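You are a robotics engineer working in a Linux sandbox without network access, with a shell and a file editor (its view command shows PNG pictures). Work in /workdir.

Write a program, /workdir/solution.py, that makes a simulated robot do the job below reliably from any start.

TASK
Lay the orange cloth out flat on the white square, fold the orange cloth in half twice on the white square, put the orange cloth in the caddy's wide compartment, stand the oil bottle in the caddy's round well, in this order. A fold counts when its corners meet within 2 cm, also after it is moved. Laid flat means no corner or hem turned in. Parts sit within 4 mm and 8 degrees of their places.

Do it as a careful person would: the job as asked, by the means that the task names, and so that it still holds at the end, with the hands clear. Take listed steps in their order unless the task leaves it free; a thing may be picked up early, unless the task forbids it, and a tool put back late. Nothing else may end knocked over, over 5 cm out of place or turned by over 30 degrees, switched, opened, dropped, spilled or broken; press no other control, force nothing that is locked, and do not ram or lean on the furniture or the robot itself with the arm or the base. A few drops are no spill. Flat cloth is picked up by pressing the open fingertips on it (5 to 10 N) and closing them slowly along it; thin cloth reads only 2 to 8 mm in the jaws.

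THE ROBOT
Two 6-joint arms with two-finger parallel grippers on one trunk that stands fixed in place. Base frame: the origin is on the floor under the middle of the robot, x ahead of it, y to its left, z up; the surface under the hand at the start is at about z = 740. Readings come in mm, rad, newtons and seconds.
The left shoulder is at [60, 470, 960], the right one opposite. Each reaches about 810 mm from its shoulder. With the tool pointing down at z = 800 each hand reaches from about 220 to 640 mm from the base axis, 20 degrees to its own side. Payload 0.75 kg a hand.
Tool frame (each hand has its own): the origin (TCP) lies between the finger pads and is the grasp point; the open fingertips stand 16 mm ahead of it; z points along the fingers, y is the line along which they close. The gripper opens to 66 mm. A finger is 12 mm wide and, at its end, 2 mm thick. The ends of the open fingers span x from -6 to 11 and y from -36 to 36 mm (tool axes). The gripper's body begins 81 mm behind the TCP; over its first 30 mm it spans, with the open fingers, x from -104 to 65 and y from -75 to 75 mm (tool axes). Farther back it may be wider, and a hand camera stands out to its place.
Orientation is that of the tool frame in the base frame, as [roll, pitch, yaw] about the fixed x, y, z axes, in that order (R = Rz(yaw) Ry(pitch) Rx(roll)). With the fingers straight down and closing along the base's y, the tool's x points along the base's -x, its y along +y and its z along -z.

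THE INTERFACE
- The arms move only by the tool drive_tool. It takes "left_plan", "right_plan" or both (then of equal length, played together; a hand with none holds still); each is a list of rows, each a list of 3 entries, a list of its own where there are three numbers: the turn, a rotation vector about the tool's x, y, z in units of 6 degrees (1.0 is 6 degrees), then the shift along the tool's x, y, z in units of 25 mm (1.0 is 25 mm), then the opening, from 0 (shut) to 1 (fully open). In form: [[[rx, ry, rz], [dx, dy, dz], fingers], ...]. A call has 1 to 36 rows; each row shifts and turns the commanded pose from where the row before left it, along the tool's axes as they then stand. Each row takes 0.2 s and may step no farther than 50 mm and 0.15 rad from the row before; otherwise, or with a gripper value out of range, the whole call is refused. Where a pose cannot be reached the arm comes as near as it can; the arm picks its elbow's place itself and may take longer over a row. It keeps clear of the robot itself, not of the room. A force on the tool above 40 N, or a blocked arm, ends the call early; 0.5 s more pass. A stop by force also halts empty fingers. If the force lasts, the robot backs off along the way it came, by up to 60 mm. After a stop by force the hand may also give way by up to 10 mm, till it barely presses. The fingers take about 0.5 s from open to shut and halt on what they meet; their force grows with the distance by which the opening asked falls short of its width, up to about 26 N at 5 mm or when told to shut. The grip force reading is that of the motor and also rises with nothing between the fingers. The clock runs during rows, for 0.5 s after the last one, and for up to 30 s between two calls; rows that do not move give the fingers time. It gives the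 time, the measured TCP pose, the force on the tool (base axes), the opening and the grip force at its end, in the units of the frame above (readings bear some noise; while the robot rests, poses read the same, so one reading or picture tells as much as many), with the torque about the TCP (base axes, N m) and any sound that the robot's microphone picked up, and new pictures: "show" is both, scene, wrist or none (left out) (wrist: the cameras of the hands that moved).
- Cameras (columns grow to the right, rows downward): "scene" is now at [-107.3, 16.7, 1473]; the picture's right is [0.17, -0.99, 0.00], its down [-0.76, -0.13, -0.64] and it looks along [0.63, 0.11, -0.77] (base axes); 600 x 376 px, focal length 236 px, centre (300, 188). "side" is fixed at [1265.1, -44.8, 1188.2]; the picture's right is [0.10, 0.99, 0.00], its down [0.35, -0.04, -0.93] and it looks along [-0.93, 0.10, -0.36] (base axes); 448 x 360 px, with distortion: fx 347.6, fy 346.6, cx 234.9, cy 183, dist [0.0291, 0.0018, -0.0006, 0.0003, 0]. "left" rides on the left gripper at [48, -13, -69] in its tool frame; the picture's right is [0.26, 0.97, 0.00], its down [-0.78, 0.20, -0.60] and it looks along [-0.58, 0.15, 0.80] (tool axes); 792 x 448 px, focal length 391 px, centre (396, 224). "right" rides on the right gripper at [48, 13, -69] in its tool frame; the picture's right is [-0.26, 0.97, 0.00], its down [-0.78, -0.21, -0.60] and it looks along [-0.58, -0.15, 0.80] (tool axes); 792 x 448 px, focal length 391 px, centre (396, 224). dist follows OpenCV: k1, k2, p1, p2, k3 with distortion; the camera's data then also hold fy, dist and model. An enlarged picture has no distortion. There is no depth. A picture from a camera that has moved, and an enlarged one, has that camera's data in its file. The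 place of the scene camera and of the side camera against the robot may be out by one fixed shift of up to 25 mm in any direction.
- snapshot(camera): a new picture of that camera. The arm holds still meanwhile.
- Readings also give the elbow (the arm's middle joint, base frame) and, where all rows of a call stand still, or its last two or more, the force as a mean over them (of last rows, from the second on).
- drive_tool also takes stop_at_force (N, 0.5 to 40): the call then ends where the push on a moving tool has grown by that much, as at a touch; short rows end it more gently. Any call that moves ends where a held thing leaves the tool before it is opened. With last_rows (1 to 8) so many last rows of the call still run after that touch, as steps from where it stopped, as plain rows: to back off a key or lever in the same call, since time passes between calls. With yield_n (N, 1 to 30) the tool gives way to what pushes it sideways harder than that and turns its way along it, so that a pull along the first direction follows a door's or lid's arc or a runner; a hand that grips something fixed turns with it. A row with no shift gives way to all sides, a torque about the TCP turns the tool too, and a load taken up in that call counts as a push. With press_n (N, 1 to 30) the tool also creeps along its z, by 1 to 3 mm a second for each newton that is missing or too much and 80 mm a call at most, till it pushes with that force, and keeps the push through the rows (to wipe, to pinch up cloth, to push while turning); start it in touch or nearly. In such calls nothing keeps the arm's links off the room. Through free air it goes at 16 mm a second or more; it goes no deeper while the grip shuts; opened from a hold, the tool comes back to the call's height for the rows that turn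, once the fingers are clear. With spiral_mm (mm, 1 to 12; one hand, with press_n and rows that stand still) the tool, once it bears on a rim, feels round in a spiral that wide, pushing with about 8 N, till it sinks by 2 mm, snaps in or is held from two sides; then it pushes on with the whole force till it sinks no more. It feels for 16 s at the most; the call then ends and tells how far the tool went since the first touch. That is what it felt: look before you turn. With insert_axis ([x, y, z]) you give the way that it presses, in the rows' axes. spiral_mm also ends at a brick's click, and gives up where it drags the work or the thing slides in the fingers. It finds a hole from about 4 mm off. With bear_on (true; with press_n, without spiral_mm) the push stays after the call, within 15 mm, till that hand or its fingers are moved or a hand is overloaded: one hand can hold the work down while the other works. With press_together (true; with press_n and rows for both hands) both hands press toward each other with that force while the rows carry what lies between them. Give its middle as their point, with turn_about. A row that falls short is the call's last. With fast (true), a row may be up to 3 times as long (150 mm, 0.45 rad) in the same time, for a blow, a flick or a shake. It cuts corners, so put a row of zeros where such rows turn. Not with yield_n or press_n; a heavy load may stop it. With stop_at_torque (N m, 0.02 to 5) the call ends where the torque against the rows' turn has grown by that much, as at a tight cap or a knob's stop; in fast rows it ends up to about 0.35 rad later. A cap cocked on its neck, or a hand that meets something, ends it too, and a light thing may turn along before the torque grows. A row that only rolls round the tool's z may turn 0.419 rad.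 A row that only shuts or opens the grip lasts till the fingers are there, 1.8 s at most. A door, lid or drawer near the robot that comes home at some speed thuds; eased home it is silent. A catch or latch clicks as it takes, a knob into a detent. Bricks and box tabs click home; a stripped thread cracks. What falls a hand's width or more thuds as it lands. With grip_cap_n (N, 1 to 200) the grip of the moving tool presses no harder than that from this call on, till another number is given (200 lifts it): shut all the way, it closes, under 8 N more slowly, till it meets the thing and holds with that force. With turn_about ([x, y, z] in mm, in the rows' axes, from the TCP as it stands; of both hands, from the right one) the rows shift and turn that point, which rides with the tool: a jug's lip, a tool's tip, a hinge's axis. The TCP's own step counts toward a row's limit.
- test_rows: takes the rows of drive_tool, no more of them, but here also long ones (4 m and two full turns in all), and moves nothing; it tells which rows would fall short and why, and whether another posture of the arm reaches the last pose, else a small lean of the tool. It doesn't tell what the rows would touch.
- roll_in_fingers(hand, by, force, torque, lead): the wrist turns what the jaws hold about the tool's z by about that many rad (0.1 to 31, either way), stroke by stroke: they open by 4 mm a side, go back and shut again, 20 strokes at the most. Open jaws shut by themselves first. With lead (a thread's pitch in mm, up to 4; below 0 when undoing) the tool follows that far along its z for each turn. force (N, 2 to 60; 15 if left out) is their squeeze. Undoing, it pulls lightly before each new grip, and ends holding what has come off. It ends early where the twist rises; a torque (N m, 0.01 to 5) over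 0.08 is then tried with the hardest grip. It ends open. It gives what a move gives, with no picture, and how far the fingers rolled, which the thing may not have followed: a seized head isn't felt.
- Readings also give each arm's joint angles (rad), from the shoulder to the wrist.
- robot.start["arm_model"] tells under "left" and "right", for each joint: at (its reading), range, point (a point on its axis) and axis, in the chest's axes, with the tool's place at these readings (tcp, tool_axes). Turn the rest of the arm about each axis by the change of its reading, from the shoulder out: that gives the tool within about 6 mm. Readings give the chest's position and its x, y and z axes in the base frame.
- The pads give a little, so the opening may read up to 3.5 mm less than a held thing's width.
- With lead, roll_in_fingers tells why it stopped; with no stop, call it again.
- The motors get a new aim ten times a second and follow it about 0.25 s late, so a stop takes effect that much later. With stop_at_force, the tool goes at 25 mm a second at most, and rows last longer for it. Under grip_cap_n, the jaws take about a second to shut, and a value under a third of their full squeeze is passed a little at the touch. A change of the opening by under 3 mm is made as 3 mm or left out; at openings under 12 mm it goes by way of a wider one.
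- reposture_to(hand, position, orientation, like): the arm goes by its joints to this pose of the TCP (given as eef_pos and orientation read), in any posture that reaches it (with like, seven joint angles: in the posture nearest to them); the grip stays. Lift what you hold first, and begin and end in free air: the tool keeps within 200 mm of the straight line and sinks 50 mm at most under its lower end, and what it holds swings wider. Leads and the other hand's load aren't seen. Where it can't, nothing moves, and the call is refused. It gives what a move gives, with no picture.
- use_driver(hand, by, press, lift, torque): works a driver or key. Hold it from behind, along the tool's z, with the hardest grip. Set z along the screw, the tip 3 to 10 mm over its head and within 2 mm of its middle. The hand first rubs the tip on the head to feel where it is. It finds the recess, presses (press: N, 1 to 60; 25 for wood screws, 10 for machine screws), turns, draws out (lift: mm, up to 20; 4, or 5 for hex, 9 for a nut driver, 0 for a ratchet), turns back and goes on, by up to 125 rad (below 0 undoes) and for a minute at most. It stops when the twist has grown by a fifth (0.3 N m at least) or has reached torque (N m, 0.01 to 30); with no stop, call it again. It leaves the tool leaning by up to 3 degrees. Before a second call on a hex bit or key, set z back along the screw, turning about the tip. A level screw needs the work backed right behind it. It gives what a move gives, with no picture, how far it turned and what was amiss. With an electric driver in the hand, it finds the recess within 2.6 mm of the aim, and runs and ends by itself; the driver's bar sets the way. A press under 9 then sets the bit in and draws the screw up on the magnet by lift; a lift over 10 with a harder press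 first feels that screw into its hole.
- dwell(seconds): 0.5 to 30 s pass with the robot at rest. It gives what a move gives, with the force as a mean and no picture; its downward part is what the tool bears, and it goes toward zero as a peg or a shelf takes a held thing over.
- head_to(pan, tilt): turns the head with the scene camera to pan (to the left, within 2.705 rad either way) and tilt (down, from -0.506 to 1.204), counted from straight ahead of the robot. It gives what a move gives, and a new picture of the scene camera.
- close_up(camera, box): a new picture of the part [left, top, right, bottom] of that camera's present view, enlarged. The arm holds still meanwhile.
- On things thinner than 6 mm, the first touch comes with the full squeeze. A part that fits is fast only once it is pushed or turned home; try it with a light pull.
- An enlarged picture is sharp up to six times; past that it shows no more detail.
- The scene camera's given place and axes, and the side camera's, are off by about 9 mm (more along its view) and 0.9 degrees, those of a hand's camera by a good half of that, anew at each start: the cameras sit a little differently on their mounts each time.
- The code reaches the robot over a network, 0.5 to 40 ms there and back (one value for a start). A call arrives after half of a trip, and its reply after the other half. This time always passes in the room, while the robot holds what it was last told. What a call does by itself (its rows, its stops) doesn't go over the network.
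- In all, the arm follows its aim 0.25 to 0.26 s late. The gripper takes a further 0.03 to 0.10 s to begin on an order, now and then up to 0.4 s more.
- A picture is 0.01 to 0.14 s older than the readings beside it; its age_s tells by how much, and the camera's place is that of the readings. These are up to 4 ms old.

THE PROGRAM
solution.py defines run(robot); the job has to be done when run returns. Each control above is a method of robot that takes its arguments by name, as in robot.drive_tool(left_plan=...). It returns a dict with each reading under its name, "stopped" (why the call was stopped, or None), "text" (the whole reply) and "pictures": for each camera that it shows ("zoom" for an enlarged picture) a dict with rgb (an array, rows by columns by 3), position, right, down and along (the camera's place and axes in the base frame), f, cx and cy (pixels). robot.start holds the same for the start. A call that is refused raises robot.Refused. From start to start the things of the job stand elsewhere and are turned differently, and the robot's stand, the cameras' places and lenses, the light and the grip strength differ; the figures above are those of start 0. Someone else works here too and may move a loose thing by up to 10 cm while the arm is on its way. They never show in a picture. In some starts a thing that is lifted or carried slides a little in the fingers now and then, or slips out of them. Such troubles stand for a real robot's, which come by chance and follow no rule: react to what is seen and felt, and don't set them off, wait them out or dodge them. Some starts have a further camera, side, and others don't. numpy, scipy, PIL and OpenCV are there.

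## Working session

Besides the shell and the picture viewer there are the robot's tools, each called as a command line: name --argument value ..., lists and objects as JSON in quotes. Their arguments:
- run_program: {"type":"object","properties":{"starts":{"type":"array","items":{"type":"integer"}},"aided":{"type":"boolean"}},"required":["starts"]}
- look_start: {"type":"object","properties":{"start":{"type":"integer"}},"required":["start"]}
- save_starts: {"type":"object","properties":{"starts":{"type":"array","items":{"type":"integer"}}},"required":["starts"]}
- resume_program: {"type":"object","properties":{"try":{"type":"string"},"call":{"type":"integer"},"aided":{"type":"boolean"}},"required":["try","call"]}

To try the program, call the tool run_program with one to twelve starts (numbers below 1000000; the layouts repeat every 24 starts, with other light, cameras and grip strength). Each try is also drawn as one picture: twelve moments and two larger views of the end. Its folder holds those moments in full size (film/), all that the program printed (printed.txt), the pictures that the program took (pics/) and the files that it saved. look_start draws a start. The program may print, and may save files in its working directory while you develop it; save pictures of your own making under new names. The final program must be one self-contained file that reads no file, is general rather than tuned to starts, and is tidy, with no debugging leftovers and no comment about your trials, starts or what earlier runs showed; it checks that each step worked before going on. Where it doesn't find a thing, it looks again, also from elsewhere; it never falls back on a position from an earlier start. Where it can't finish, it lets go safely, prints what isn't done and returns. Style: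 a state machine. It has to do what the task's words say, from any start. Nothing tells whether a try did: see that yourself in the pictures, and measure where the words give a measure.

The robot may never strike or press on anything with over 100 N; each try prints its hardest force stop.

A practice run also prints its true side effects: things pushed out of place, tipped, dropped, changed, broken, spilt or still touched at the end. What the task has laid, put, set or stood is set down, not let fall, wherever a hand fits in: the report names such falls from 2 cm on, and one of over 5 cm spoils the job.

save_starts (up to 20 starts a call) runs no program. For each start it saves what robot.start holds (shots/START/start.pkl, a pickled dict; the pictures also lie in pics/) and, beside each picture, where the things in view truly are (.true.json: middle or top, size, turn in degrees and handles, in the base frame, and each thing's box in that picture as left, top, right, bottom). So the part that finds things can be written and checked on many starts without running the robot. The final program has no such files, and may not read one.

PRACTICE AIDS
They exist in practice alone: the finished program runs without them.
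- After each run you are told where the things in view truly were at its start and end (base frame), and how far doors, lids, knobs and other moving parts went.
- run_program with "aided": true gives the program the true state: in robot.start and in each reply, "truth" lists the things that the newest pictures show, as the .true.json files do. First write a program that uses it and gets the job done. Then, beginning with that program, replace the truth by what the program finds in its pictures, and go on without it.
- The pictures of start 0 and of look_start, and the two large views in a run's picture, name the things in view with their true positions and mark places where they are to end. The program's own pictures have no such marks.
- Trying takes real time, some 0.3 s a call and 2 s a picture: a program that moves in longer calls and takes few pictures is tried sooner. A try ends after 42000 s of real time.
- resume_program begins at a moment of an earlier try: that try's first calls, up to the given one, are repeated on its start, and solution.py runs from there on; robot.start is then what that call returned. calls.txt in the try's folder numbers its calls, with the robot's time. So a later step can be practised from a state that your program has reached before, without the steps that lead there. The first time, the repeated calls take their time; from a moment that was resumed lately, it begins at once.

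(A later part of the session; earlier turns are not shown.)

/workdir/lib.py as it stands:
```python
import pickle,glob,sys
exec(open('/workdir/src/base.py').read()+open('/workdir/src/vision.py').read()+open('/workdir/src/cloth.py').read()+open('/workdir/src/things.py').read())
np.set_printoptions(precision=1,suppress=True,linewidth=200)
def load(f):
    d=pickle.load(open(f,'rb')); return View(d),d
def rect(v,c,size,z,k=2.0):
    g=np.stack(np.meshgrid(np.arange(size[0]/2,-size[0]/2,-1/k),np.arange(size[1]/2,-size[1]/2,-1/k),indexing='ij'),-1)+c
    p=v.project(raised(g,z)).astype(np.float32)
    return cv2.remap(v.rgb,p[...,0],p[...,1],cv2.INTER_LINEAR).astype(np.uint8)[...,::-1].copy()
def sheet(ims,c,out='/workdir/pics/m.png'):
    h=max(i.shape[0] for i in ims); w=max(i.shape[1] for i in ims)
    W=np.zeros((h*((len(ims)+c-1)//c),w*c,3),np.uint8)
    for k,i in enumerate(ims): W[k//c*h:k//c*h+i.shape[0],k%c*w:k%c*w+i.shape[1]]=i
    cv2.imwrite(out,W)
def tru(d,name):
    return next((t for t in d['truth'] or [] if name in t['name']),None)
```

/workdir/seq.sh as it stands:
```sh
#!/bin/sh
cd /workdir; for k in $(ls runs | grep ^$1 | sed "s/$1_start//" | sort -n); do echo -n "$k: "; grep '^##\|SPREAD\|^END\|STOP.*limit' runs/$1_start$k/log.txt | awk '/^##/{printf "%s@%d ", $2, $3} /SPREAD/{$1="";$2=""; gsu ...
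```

run_program --starts '[72,73,74,75,76,77,78,79,80,81,82,83]' --aided true

```text
start 72: the program ran to its end; ended at 529 s after 317 calls; force stops 0; side effects: ck cloth is still touched; picture: runs/062_start72/film.png
truly, at the start (base frame, mm): orange cloth middle [434.0, -340.0, 761.0], its own corners [[487.0, -353.0, 741.0], [456.0, -250.0, 741.0], [454.0, -362.0, 773.0], [384.0, -446.0, 742.0]], 22% lying open; white square top [450.0, 60.0, 740.0], turned -90.0 degrees; caddy's wide compartment top [425.0, 390.0, 746.0], turned -90.0 degrees; brown oil bottle middle [402.0, 564.0, 797.0], turned -81.0 degrees; wooden care caddy middle [450.0, 390.0, 760.0], turned -90.0 degrees
truly, at the end (base frame, mm): orange cloth middle [541.0, 6.0, 744.0], its own corners [[579.0, 210.0, 741.0], [462.0, 26.0, 746.0], [584.0, -181.0, 755.0], [405.0, -18.0, 755.0]], 60% lying open; white square top [450.0, 60.0, 740.0], turned -90.0 degrees; caddy's wide compartment top [425.0, 390.0, 746.0], turned -90.0 degrees; brown oil bottle middle [402.0, 564.0, 797.0], turned -81.0 degrees; wooden care caddy middle [450.0, 390.0, 760.0], turned -90.0 degrees

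start 73: the program ran to its end; ended at 360 s after 226 calls; force stops 0; side effects: none; picture: runs/062_start73/film.png
truly, at the start (base frame, mm): orange cloth middle [444.0, -402.0, 762.0], its own corners [[485.0, -389.0, 741.0], [419.0, -309.0, 741.0], [492.0, -358.0, 742.0], [392.0, -520.0, 743.0]], 21% lying open; white square top [500.0, 10.0, 740.0], turned -90.0 degrees; caddy's wide compartment top [475.0, 340.0, 746.0], turned -90.0 degrees; brown oil bottle middle [453.0, 483.0, 797.0], turned -90.0 degrees; wooden care caddy middle [500.0, 340.0, 760.0], turned -90.0 degrees
truly, at the end (base frame, mm): orange cloth middle [470.0, 351.0, 750.0], its own corners [[541.0, 280.0, 747.0], [542.0, 281.0, 749.0], [541.0, 271.0, 753.0], [533.0, 281.0, 755.0]], 26% lying open; white square top [500.0, 10.0, 740.0], turned -90.0 degrees; caddy's wide compartment top [475.0, 340.0, 746.0], turned -90.0 degrees; brown oil bottle middle [602.0, 340.0, 803.0], turned -105.0 degrees

start 74: the program ran to its end; ended at 531 s after 323 calls; force stops 0; side effects: none; picture: runs/062_start74/film.png
truly, at the start (base frame, mm): orange cloth middle [557.0, -337.0, 762.0], its own corners [[597.0, -345.0, 741.0], [550.0, -238.0, 741.0], [620.0, -320.0, 768.0], [531.0, -443.0, 741.0]], 19% lying open; white square top [550.0, 60.0, 740.0], turned -90.0 degrees; caddy's wide compartment top [525.0, 390.0, 746.0], turned -90.0 degrees; brown oil bottle middle [515.0, 556.0, 797.0], turned -88.0 degrees; wooden care caddy middle [550.0, 390.0, 760.0], turned -90.0 degrees
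truly, at the end (base frame, mm): orange cloth middle [528.0, 49.0, 742.0], its own corners [[671.0, -107.0, 741.0], [406.0, -75.0, 741.0], [389.0, 204.0, 746.0], [678.0, 196.0, 741.0]], 97% lying open; white square top [550.0, 60.0, 740.0], turned -90.0 degrees; caddy's wide compartment top [525.0, 390.0, 746.0], turned -90.0 degrees; brown oil bottle middle [515.0, 556.0, 797.0], turned -88.0 degrees; wooden care caddy middle [550.0, 390.0, 760.0], turned -90.0 degrees

start 75: the program ran to its end; ended at 282 s after 181 calls; force stops 0; side effects: none; picture: runs/062_start75/film.png
truly, at the start (base frame, mm): orange cloth middle [542.0, -361.0, 761.0], its own corners [[589.0, -368.0, 741.0], [554.0, -260.0, 742.0], [608.0, -356.0, 768.0], [467.0, -448.0, 741.0]], 19% lying open; white square top [500.0, 10.0, 740.0], turned -90.0 degrees; caddy's wide compartment top [475.0, 340.0, 746.0], turned -90.0 degrees; brown oil bottle middle [486.0, 499.0, 797.0], turned -95.0 degrees; wooden care caddy middle [500.0, 340.0, 760.0], turned -90.0 degrees
truly, at the end (base frame, mm): orange cloth middle [469.0, 348.0, 750.0], its own corners [[537.0, 269.0, 753.0], [535.0, 266.0, 753.0], [535.0, 271.0, 751.0], [534.0, 274.0, 749.0]], 26% lying open; white square top [500.0, 10.0, 740.0], turned -90.0 degrees; caddy's wide compartment top [475.0, 340.0, 746.0], turned -90.0 degrees; brown oil bottle middle [602.0, 341.0, 803.0], turned -112.0 degrees

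start 76: the program ran to its end; ended at 535 s after 305 calls; force stops 0; side effects: ck cloth is still touched; picture: runs/062_start76/film.png
truly, at the start (base frame, mm): orange cloth middle [479.0, -332.0, 763.0], its own corners [[532.0, -323.0, 741.0], [464.0, -260.0, 741.0], [529.0, -320.0, 780.0], [444.0, -459.0, 741.0]], 20% lying open; white square top [450.0, 10.0, 740.0], turned -90.0 degrees; caddy's wide compartment top [425.0, 340.0, 746.0], turned -90.0 degrees; brown oil bottle middle [432.0, 479.0, 797.0], turned -87.0 degrees; wooden care caddy middle [450.0, 340.0, 760.0], turned -90.0 degrees
truly, at the end (base frame, mm): orange cloth middle [551.0, 33.0, 743.0], its own corners [[606.0, -153.0, 747.0], [456.0, 51.0, 742.0], [583.0, 239.0, 755.0], [430.0, 38.0, 754.0]], 59% lying open; white square top [450.0, 10.0, 740.0], turned -90.0 degrees; caddy's wide compartment top [425.0, 340.0, 746.0], turned -90.0 degrees; brown oil bottle middle [432.0, 479.0, 797.0], turned -87.0 degrees; wooden care caddy middle [450.0, 340.0, 760.0], turned -90.0 degrees

start 77: the program ran to its end; ended at 451 s after 288 calls; force stops 0; side effects: none; picture: runs/062_start77/film.png
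truly, at the start (base frame, mm): orange cloth middle [518.0, -290.0, 761.0], its own corners [[554.0, -300.0, 741.0], [523.0, -195.0, 744.0], [572.0, -290.0, 769.0], [472.0, -413.0, 741.0]], 21% lying open; white square top [500.0, 110.0, 740.0], turned -90.0 degrees; caddy's wide compartment top [475.0, 440.0, 746.0], turned -90.0 degrees; brown oil bottle middle [514.0, 602.0, 797.0], turned -68.0 degrees; wooden care caddy middle [500.0, 440.0, 760.0], turned -90.0 degrees
truly, at the end (base frame, mm): orange cloth middle [468.0, 447.0, 750.0], its own corners [[542.0, 378.0, 747.0], [540.0, 376.0, 756.0], [537.0, 373.0, 751.0], [544.0, 377.0, 754.0]], 27% lying open; white square top [500.0, 110.0, 740.0], turned -90.0 degrees; caddy's wide compartment top [475.0, 440.0, 746.0], turned -90.0 degrees; brown oil bottle middle [602.0, 439.0, 803.0], turned -87.0 degrees; wooden care caddy middle [500.0, 440.0, 760.0], turned -90.0 degrees

start 78: the program ran to its end; ended at 523 s after 315 calls; force stops 0; side effects: none; picture: runs/062_start78/film.png
truly, at the start (base frame, mm): orange cloth middle [511.0, -379.0, 759.0], its own corners [[560.0, -370.0, 741.0], [484.0, -304.0, 741.0], [477.0, -313.0, 806.0], [458.0, -516.0, 741.0]], 25% lying open; white square top [500.0, 10.0, 740.0], turned -90.0 degrees; caddy's wide compartment top [475.0, 340.0, 746.0], turned -90.0 degrees; brown oil bottle middle [506.0, 508.0, 797.0], turned -90.0 degrees; wooden care caddy middle [500.0, 340.0, 760.0], turned -90.0 degrees
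truly, at the end (base frame, mm): orange cloth middle [372.0, 58.0, 748.0], its own corners [[537.0, 168.0, 752.0], [314.0, 126.0, 741.0], [340.0, -119.0, 747.0], [306.0, 135.0, 747.0]], 41% lying open; white square top [500.0, 10.0, 740.0], turned -90.0 degrees; caddy's wide compartment top [475.0, 340.0, 746.0], turned -90.0 degrees; brown oil bottle middle [506.0, 508.0, 797.0], turned -90.0 degrees; wooden care caddy middle [500.0, 340.0, 760.0], turned -90.0 degrees

start 79: the program ran to its end; ended at 451 s after 278 calls; force stops 0; side effects: none; picture: runs/062_start79/film.png
truly, at the start (base frame, mm): orange cloth middle [457.0, -335.0, 760.0], its own corners [[511.0, -348.0, 741.0], [453.0, -252.0, 742.0], [395.0, -275.0, 799.0], [393.0, -444.0, 741.0]], 25% lying open; white square top [450.0, 60.0, 740.0], turned -90.0 degrees; caddy's wide compartment top [425.0, 390.0, 746.0], turned -90.0 degrees; brown oil bottle middle [419.0, 572.0, 797.0], turned -117.0 degrees; wooden care caddy middle [450.0, 390.0, 760.0], turned -90.0 degrees
truly, at the end (base frame, mm): orange cloth middle [420.0, 392.0, 750.0], its own corners [[489.0, 315.0, 748.0], [487.0, 316.0, 747.0], [487.0, 314.0, 756.0], [486.0, 314.0, 750.0]], 26% lying open; white square top [450.0, 60.0, 740.0], turned -90.0 degrees; caddy's wide compartment top [426.0, 390.0, 746.0], turned -90.0 degrees; brown oil bottle middle [553.0, 389.0, 803.0], turned -143.0 degrees; wooden care caddy middle [451.0, 390.0, 760.0], turned -90.0 degrees

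start 80: the program ran to its end; ended at 521 s after 311 calls; force stops 0; side effects: none; picture: runs/062_start80/film.png
truly, at the start (base frame, mm): orange cloth middle [425.0, -413.0, 761.0], its own corners [[472.0, -408.0, 741.0], [423.0, -323.0, 741.0], [482.0, -367.0, 764.0], [349.0, -493.0, 742.0]], 20% lying open; white square top [400.0, 10.0, 740.0], turned -90.0 degrees; caddy's wide compartment top [375.0, 340.0, 746.0], turned -90.0 degrees; brown oil bottle middle [348.0, 506.0, 797.0], turned -120.0 degrees; wooden care caddy middle [400.0, 340.0, 760.0], turned -90.0 degrees
truly, at the end (base frame, mm): orange cloth middle [421.0, 2.0, 742.0], its own corners [[271.0, 160.0, 745.0], [557.0, 149.0, 758.0], [568.0, -150.0, 755.0], [281.0, -154.0, 741.0]], 98% lying open; white square top [400.0, 10.0, 740.0], turned -90.0 degrees; caddy's wide compartment top [375.0, 340.0, 746.0], turned -90.0 degrees; brown oil bottle middle [348.0, 506.0, 797.0], turned -120.0 degrees; wooden care caddy middle [400.0, 340.0, 760.0], turned -90.0 degrees

start 81: the program ran to its end; ended at 532 s after 327 calls; force stops 0; side effects: ck cloth is still touched; picture: runs/062_start81/film.png
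truly, at the start (base frame, mm): orange cloth middle [476.0, -311.0, 761.0], its own corners [[512.0, -328.0, 741.0], [482.0, -206.0, 742.0], [535.0, -262.0, 770.0], [392.0, -409.0, 741.0]], 21% lying open; white square top [550.0, 60.0, 740.0], turned -90.0 degrees; caddy's wide compartment top [525.0, 390.0, 746.0], turned -90.0 degrees; brown oil bottle middle [563.0, 564.0, 797.0], turned -68.0 degrees
truly, at the end (base frame, mm): orange cloth middle [406.0, -193.0, 747.0], its own corners [[234.0, -154.0, 735.0], [423.0, -27.0, 741.0], [353.0, -169.0, 755.0], [434.0, -329.0, 762.0]], 63% lying open; white square top [550.0, 60.0, 740.0], turned -90.0 degrees; caddy's wide compartment top [525.0, 390.0, 746.0], turned -90.0 degrees; brown oil bottle middle [563.0, 564.0, 797.0], turned -68.0 degrees; wooden care caddy middle [550.0, 390.0, 760.0], turned -90.0 degrees

start 82: the program ran to its end; ended at 532 s after 336 calls; force stops 0; side effects: ck cloth is still touched; picture: runs/062_start82/film.png
truly, at the start (base frame, mm): orange cloth middle [535.0, -362.0, 762.0], its own corners [[576.0, -358.0, 741.0], [517.0, -273.0, 741.0], [608.0, -326.0, 783.0], [471.0, -487.0, 741.0]], 22% lying open; white square top [600.0, 10.0, 740.0], turned -90.0 degrees; caddy's wide compartment top [575.0, 340.0, 746.0], turned -90.0 degrees; brown oil bottle middle [597.0, 520.0, 797.0], turned -93.0 degrees; wooden care caddy middle [600.0, 340.0, 760.0], turned -90.0 degrees
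truly, at the end (base frame, mm): orange cloth middle [406.0, -190.0, 747.0], its own corners [[279.0, -37.0, 710.0], [472.0, -120.0, 757.0], [510.0, -358.0, 758.0], [444.0, -179.0, 742.0]], 45% lying open; white square top [600.0, 10.0, 740.0], turned -90.0 degrees; caddy's wide compartment top [575.0, 340.0, 746.0], turned -90.0 degrees; brown oil bottle middle [597.0, 520.0, 797.0], turned -93.0 degrees; wooden care caddy middle [600.0, 340.0, 760.0], turned -90.0 degrees

start 83: the program ran to its end; ended at 347 s after 213 calls; force stops 0; side effects: none; picture: runs/062_start83/film.png
truly, at the start (base frame, mm): orange cloth middle [501.0, -407.0, 759.0], its own corners [[553.0, -402.0, 741.0], [499.0, -300.0, 741.0], [449.0, -411.0, 776.0], [480.0, -518.0, 741.0]], 26% lying open; white square top [500.0, -90.0, 740.0], turned -90.0 degrees; caddy's wide compartment top [475.0, 240.0, 746.0], turned -90.0 degrees; brown oil bottle middle [464.0, 424.0, 797.0], turned -123.0 degrees; wooden care caddy middle [500.0, 240.0, 760.0], turned -90.0 degrees
truly, at the end (base frame, mm): orange cloth middle [470.0, 249.0, 750.0], its own corners [[547.0, 180.0, 751.0], [536.0, 172.0, 755.0], [538.0, 174.0, 761.0], [544.0, 181.0, 747.0]], 27% lying open; white square top [500.0, -90.0, 740.0], turned -90.0 degrees; caddy's wide compartment top [477.0, 245.0, 746.0], turned -89.0 degrees; brown oil bottle middle [604.0, 249.0, 803.0], turned -145.0 degrees
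```

```bash
cd /workdir; sed -i "s/grep '^##\\\\|SPREAD/grep '^##\\\\|SEEN\\\\|SPREAD/; s|/STOP/{printf|/SEEN/{printf \"SEEN%d \", \$2} /STOP/{printf|" seq.sh; sed -i 's/s\/_corners\/\/g;/s\/_corners\/\/g; s\/fold_twice@[0-9]* half\\[[0-9,]*\\]\/\/g; s\/pat_corner@[0-9]* pat_corner\\[[0-9,]*\\]\/\/g;/' seq.sh; ./seq.sh 062
```

```text
72: tip@19 t drop_anchor@37 tip@39 tip@63 t drop_anchor@81 tip@83 t apex@117 TOW hem@148 AWAY hem@163 tip@163 tip@190 t apex@223 TOW tip@254 t drop_anchor@273 tip@275 t apex@309 TOW tip@340 t apex@376 TOW hem@406 TOW smooth@426 fold_once@445 fold_twice@461 [10,18,297,306,311,320] pat_corner@474 quarter@488 [13,20,21,24,26,36] check@488 SEEN27 shake_out@495 t END
73: tip@20 t apex@54 drop_anchor@56 tip@58 t apex@93 TOW smooth@120 smooth@139 hem@152 TOW smooth@177 hem@195 AWAY smooth@215 fold_once@223 fold_twice@240 [6,13,306,310,311,315] pat_corner@251 quarter@266 [3,9,10,12,13,14] check@266 SEEN20 spine@273 quarter@284 [3,9,9,11,13,13] check@288 SEEN20 spine@295 stow_cloth@305 stowed@314 [2,10,10,10,11,12] [2,10,10,10,11,12] bottle@323 carry_bottle@336 insert_bottle@348 leave_bottle@354 bottle@357 END
74: tip@18 t apex@57 TOW hem@100 TOW hem@118 TOW hem@136 AWAY hem@155 hem@170 AWAY smooth@191 tug@208 fold_once@218 fold_twice@234 [11,12,288,291,292,295] pat_corner@246 quarter@261 [5,7,9,14,17,18] check@261 SEEN26 shake_out@268 t drop_anchor@283 tip@285 t drop_anchor@302 tip@305 t drop_anchor@321 tip@323 t drop_anchor@340 tip@342 t apex@378 TOW tip@416 t drop_anchor@434 tip@436 t apex@475 TOW hem@493 AWAY smooth@514 END
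75: tip@19 t drop_anchor@38 tip@40 tip@55 t apex@89 TOW smooth@114 tug@133 fold_once@141 fold_twice@159 [6,8,310,312,314,316] pat_corner@171 quarter@186 [3,4,7,9,11,13] check@186 SEEN5 spine@193 quarter@205 [4,4,6,9,10,13] check@209 SEEN5 spine@215 stow_cloth@226 stowed@235 [3,3,4,5,7,9] [3,3,4,5,7,9] bottle@244 carry_bottle@257 insert_bottle@268 leave_bottle@275 bottle@279 END
76: tip@19 t drop_anchor@38 tip@40 t apex@74 TOW hem@116 TOW tip@139 t apex@174 TOW hem@206 hem@222 tip@222 t drop_anchor@240 tip@242 t apex@276 TOW hem@310 tip@310 t apex@346 TOW hem@369 TOW tip@392 t apex@427 drop_anchor@428 tip@430 t apex@467 TOW hem@500 tip@500 t END
77: tip@20 tip@37 t drop_anchor@55 tip@57 t apex@91 TOW tip@107 t apex@148 TOW tip@179 fetch@181 tip@193 tip@217 t apex@250 TOW smooth@286 tug@296 hem@306 AWAY smooth@327 fold_once@336 fold_twice@353 [10,11,291,293,294,296] pat_corner@365 quarter@381 [4,7,7,9,9,9] check@381 SEEN16 spine@387 stow_cloth@398 stowed@407 [4,6,7,7,7,9] [4,6,7,7,7,9] bottle@415 carry_bottle@428 insert_bottle@438 leave_bottle@445 bottle@448 END
78: tip@19 t apex@54 apex@68 TOW smooth@93 smooth@111 fold_once@123 fold_twice@141 [9,14,289,289,294,294] pat_corner@152 quarter@167 [5,6,7,9,10,15] check@167 SEEN26 shake_out@174 t drop_anchor@194 tip@196 t drop_anchor@214 tip@216 tip@229 t drop_anchor@248 tip@250 t apex@283 TOW smooth@310 smooth@329 hem@337 AWAY smooth@361 fold_once@379 fold_twice@396 [9,20,305,309,314,318] pat_corner@408 quarter@423 [4,14,15,15,18,27] check@423 SEEN36 shake_out@429 t drop_anchor@445 tip@447 t apex@482 TOW END
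79: tip@20 tip@34 t apex@68 TOW hem@101 TOW smooth@121 hem@139 AWAY smooth@158 fold_once@176 fold_twice@192 [5,14,308,311,313,316] pat_corner@204 quarter@218 [5,10,11,13,16,19] check@218 SEEN26 shake_out@225 t apex@257 TOW hem@288 AWAY smooth@311 tug@328 fold_once@338 fold_twice@354 [6,18,303,306,310,313] pat_corner@366 quarter@381 [3,8,8,9,9,10] check@381 SEEN11 spine@388 stow_cloth@398 stowed@407 [3,4,4,6,8,9] [3,4,4,6,8,9] bottle@415 carry_bottle@428 insert_bottle@439 leave_bottle@445 bottle@448 END
80: tip@19 t drop_anchor@39 tip@41 t apex@75 drop_anchor@80 tip@82 t apex@117 TOW hem@147 TOW hem@161 AWAY smooth@183 tug@201 fold_once@211 fold_twice@228 [12,25,299,306,317,325] pat_corner@240 quarter@255 [19,19,20,23,25,33] check@255 SEEN38 shake_out@262 t drop_anchor@278 tip@280 t drop_anchor@298 tip@300 t apex@336 TOW hem@370 TOW smooth@391 smooth@410 hem@423 AWAY smooth@443 smooth@462 hem@474 AWAY smooth@494 tug@513 END
81: tip@19 t apex@54 TOW hem@70 AWAY smooth@92 fold_once@100 fold_twice@118 [15,39,304,318,318,333] pat_corner@129 quarter@145 [7,21,26,37,39,52] check@145 SEEN33 shake_out@151 t drop_anchor@166 tip@169 t drop_anchor@187 tip@189 tip@206 t drop_anchor@225 tip@228 t apex@261 TOW tip@303 t apex@337 TOW hem@368 TOW smooth@393 tug@411 smooth@421 fold_once@429 fold_twice@444 [12,21,274,286,293,305] pat_corner@456 quarter@471 [10,11,12,17,25,30] check@471 SEEN33 shake_out@478 t drop_anchor@494 tip@496 t drop_anchor@513 tip@515 END
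82: tip@17 t apex@52 TOW smooth@74 smooth@92 tug@105 hem@116 AWAY smooth@136 smooth@154 hem@164 AWAY smooth@186 hem@203 AWAY smooth@223 tug@232 fold_once@241 fold_twice@259 [18,46,267,284,306,323] pat_corner@271 quarter@286 [14,16,18,24,27,27] check@286 SEEN29 shake_out@293 t drop_anchor@308 tip@311 t drop_anchor@328 tip@330 t apex@363 drop_anchor@365 tip@368 t apex@412 TOW tip@437 t apex@471 TOW tip@493 t drop_anchor@512 tip@514 END
83: tip@20 t apex@54 TOW smooth@77 smooth@96 hem@114 AWAY smooth@138 fold_once@155 fold_twice@171 [5,61,257,259,293,296] pat_corner@183 quarter@198 [6,13,16,61,61,62] check@198 SEEN21 spine@205 quarter@217 [5,12,15,61,61,61] check@221 SEEN21 spine@228 quarter@240 [6,12,16,61,61,61] check@244 SEEN16 spine@251 quarter@263 [6,12,15,60,60,61] check@267 SEEN21 spine@274 stow_cloth@284 stowed@294 [5,6,14,14,14,16] [5,6,14,14,14,16] bottle@303 carry_bottle@317 insert_bottle@330 leave_bottle@336 bottle@344 END
```

```bash
cd /workdir; python3 an69.py 062; grep -h "REL check_half\|REL check_quarter" runs/062_start*/log.txt | cut -c1-110; python3 an71.py 0 062
```

```text
062/82/22   L e  3.6 x  26 w 2.2 2.2 t-0.34 a0.22 len 286 | R e -3.6 x   7 w 2.8 2.8 t 0.36 a0.00 len 295 | y-27.5
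062/83/13   L e -1.0 x   5 w 2.9 2.9 t-0.08 a0.00 len 308 | R e -0.7 x  48 w 3.4 2.1 t 0.00 a0.00 len 306 | y-21.0
062/81/44   L e -3.1 x   4 w 3.2 2.9 t-0.00 a0.00 len 310 | R e -3.0 x  -9 w 3.5 2.6 t 0.18 a0.00 len 313 | y-15.5
062/72/46   L e -4.1 x  10 w 3.2 2.9 t-0.00 a0.00 len 288 | R e -4.8 x   3 w 3.8 2.9 t 0.00 a0.00 len 286 | y-11.5
062/79/31   L e  2.8 x   2 w 2.6 2.6 t-0.00 a0.00 len 289 | R e -4.7 x   5 w 2.6 2.6 t 0.00 a0.00 len 294 | y -5.0
062/74/17   L e  3.3 x   0 w 2.2 2.1 t-0.00 a0.00 len 299 | R e -2.4 x  11 w 2.1 2.1 t 0.16 a0.00 len 310 | y -3.5
062/75/14   L e  0.3 x   8 w 2.6 2.6 t-0.00 a0.00 len 292 | R e -6.5 x   4 w 3.6 2.9 t 0.00 a0.00 len 295 | y -3.0
062/77/33   L e -2.8 x   8 w 2.3 2.3 t-0.00 a0.00 len 309 | R e -1.9 x   2 w 3.9 2.7 t 0.10 a0.00 len 311 | y -2.5
062/78/11   L e  0.8 x  -2 w 2.9 2.9 t-0.00 a0.00 len 301 | R e  1.6 x   7 w 4.0 2.2 t 0.00 a0.00 len 303 | y  2.5
062/79/15   L e  1.4 x   3 w 3.5 2.9 t-0.00 a0.00 len 287 | R e  0.5 x   3 w 3.5 2.9 t 0.00 a0.00 len 294 | y  4.0
062/73/21   L e -4.2 x  10 w 2.9 2.8 t-0.00 a0.00 len 290 | R e -2.3 x   3 w 2.9 2.7 t 0.00 a0.00 len 289 | y  4.5
062/78/38   L e -2.9 x   3 w 4.0 2.2 t-0.00 a0.00 len 286 | R e -2.3 x  15 w 2.9 2.5 t 0.00 a0.00 len 292 | y  6.5
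062/80/21   L e  0.1 x   0 w 8.1 2.2 t-0.00 a0.00 len 293 | R e  1.0 x   6 w 4.4 1.9 t 0.00 a0.00 len 280 | y 13.0
062/81/10   L e -3.1 x   4 w 2.6 2.6 t-0.00 a0.00 len 290 | R e -4.6 x  38 w 3.2 2.2 t 0.12 a0.00 len 295 | y 13.0
corr y vs el-er -0.36320729019548526 sd 2.66795993299779 2.2933021375033835 11.63080006723878 mean -0.6357142857142922 -2.407142857142856
REL check_half {'Tr': [3, -9, 4], 'Tl': [-2, 297, 6], 'Bl': [-12, 311, 0]} max 320
REL check_quarter {'Tr': [-3, -13, 4], 'Tl': [-24, -10, 3], 'Bl': [-20, -30, 0]} max 36
REL check_half {'Tr': [3, 4, 4], 'Tl': [8, 315, 14], 'Bl': [-2, 310, 7]} max 315
REL check_quarter {'Tr': [2, 2, 1], 'Tl': [1, -12, 4], 'Bl': [-4, 0, 9]} max 14
REL check_quarter {'Tr': [2, 2, 1], 'Tl': [1, -11, 3], 'Bl': [-3, 1, 9]} max 13
REL check_half {'Tr': [11, -4, 1], 'Tl': [4, 288, 6], 'Bl': [4, 291, -6]} max 295
REL check_quarter {'Tr': [9, -3, 0], 'Tl': [4, 1, 3], 'Bl': [9, 4, 16]} max 18
REL check_half {'Tr': [4, -4, 2], 'Tl': [1, 310, 0], 'Bl': [-7, 312, 1]} max 316
REL check_quarter {'Tr': [0, -4, 1], 'Tl': [-1, -13, 1], 'Bl': [1, -11, 3]} max 13
REL check_quarter {'Tr': [0, -4, 1], 'Tl': [0, -13, 1], 'Bl': [2, -10, 3]} max 13
REL check_half {'Tr': [2, -2, 10], 'Tl': [0, 291, 8], 'Bl': [-8, 294, 0]} max 296
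REL check_quarter {'Tr': [2, -3, 6], 'Tl': [-6, -7, 3], 'Bl': [-1, 0, 7]} max 9
REL check_half {'Tr': [7, 5, 12], 'Tl': [10, 294, 0], 'Bl': [12, 294, -9]} max 294
REL check_quarter {'Tr': [6, 0, 3], 'Tl': [6, 4, 6], 'Bl': [12, 8, 6]} max 15
REL check_half {'Tr': [15, 9, 10], 'Tl': [18, 318, 15], 'Bl': [15, 314, 7]} max 318
REL check_quarter {'Tr': [17, 7, 0], 'Tl': [15, 4, 3], 'Bl': [18, 17, 11]} max 27
REL check_half {'Tr': [3, 5, 1], 'Tl': [7, 316, 14], 'Bl': [4, 313, 0]} max 316
REL check_quarter {'Tr': [3, 5, 1], 'Tl': [-5, -13, 0], 'Bl': [0, -1, 10]} max 19
REL check_half {'Tr': [5, -3, 3], 'Tl': [-1, 303, 11], 'Bl': [-3, 310, -6]} max 313
REL check_quarter {'Tr': [3, -1, 1], 'Tl': [-4, -8, 0], 'Bl': [0, -8, 7]} max 10
REL check_half {'Tr': [6, 18, 17], 'Tl': [29, 324, 10], 'Bl': [29, 316, 0]} max 325
REL check_quarter {'Tr': [9, 21, 6], 'Tl': [18, -3, 7], 'Bl': [26, 15, 14]} max 33
REL check_half {'Tr': [38, 12, 1], 'Tl': [47, 330, 6], 'Bl': [43, 316, 0]} max 333
REL check_quarter {'Tr': [36, 9, 0], 'Tl': [39, 2, 0], 'Bl': [45, 27, 6]} max 52
REL check_half {'Tr': [-9, -19, -3], 'Tl': [2, 274, -7], 'Bl': [-2, 286, -8]} max 305
REL check_quarter {'Tr': [-10, -14, -4], 'Tl': [8, 10, 2], 'Bl': [8, 0, 7]} max 30
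REL check_half {'Tr': [7, -17, 0], 'Tl': [0, 267, 17], 'Bl': [-26, 305, 11]} max 323
REL check_quarter {'Tr': [7, -17, 0], 'Tl': [-13, -3, 5], 'Bl': [-17, -16, 14]} max 27
REL check_half {'Tr': [48, -39, 3], 'Tl': [43, 254, 0], 'Bl': [38, 257, 0]} max 296
REL check_quarter {'Tr': [47, -40, 0], 'Tl': [35, -51, 4], 'Bl': [39, -48, 8]} max 62
REL check_quarter {'Tr': [47, -40, 1], 'Tl': [36, -50, 4], 'Bl': [39, -47, 8]} max 61
REL check_quarter {'Tr': [48, -39, 1], 'Tl': [36, -50, 4], 'Bl': [40, -46, 8]} max 61
REL check_quarter {'Tr': [48, -39, 1], 'Tl': [36, -49, 4], 'Bl': [40, -45, 8]} max 61
62:21 61:16 61:21 61:21 52:33 36:27 33:38 30:33 27:29 27:36 19:26 18:26 15:26 14:20 14:20 13:5 13:5 10:11 9:16
```

View /workdir/pics/m.png

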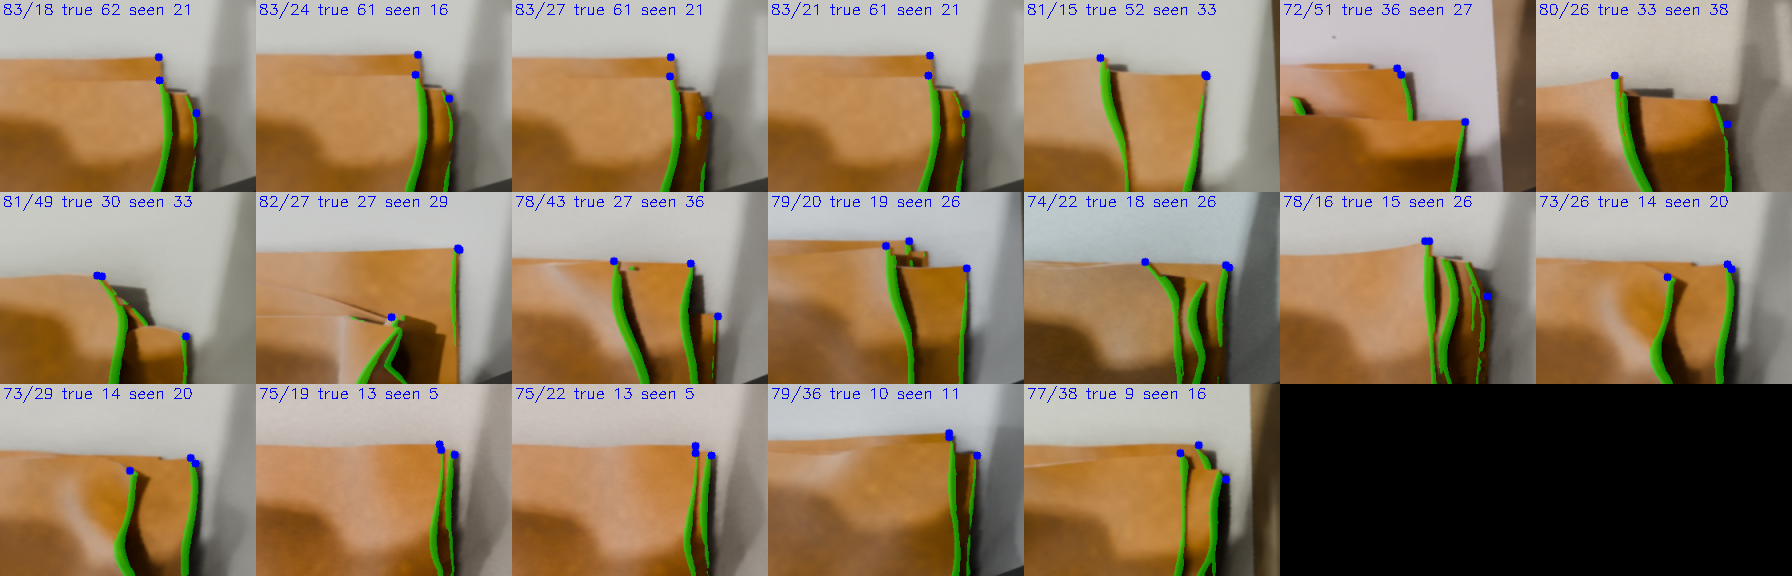

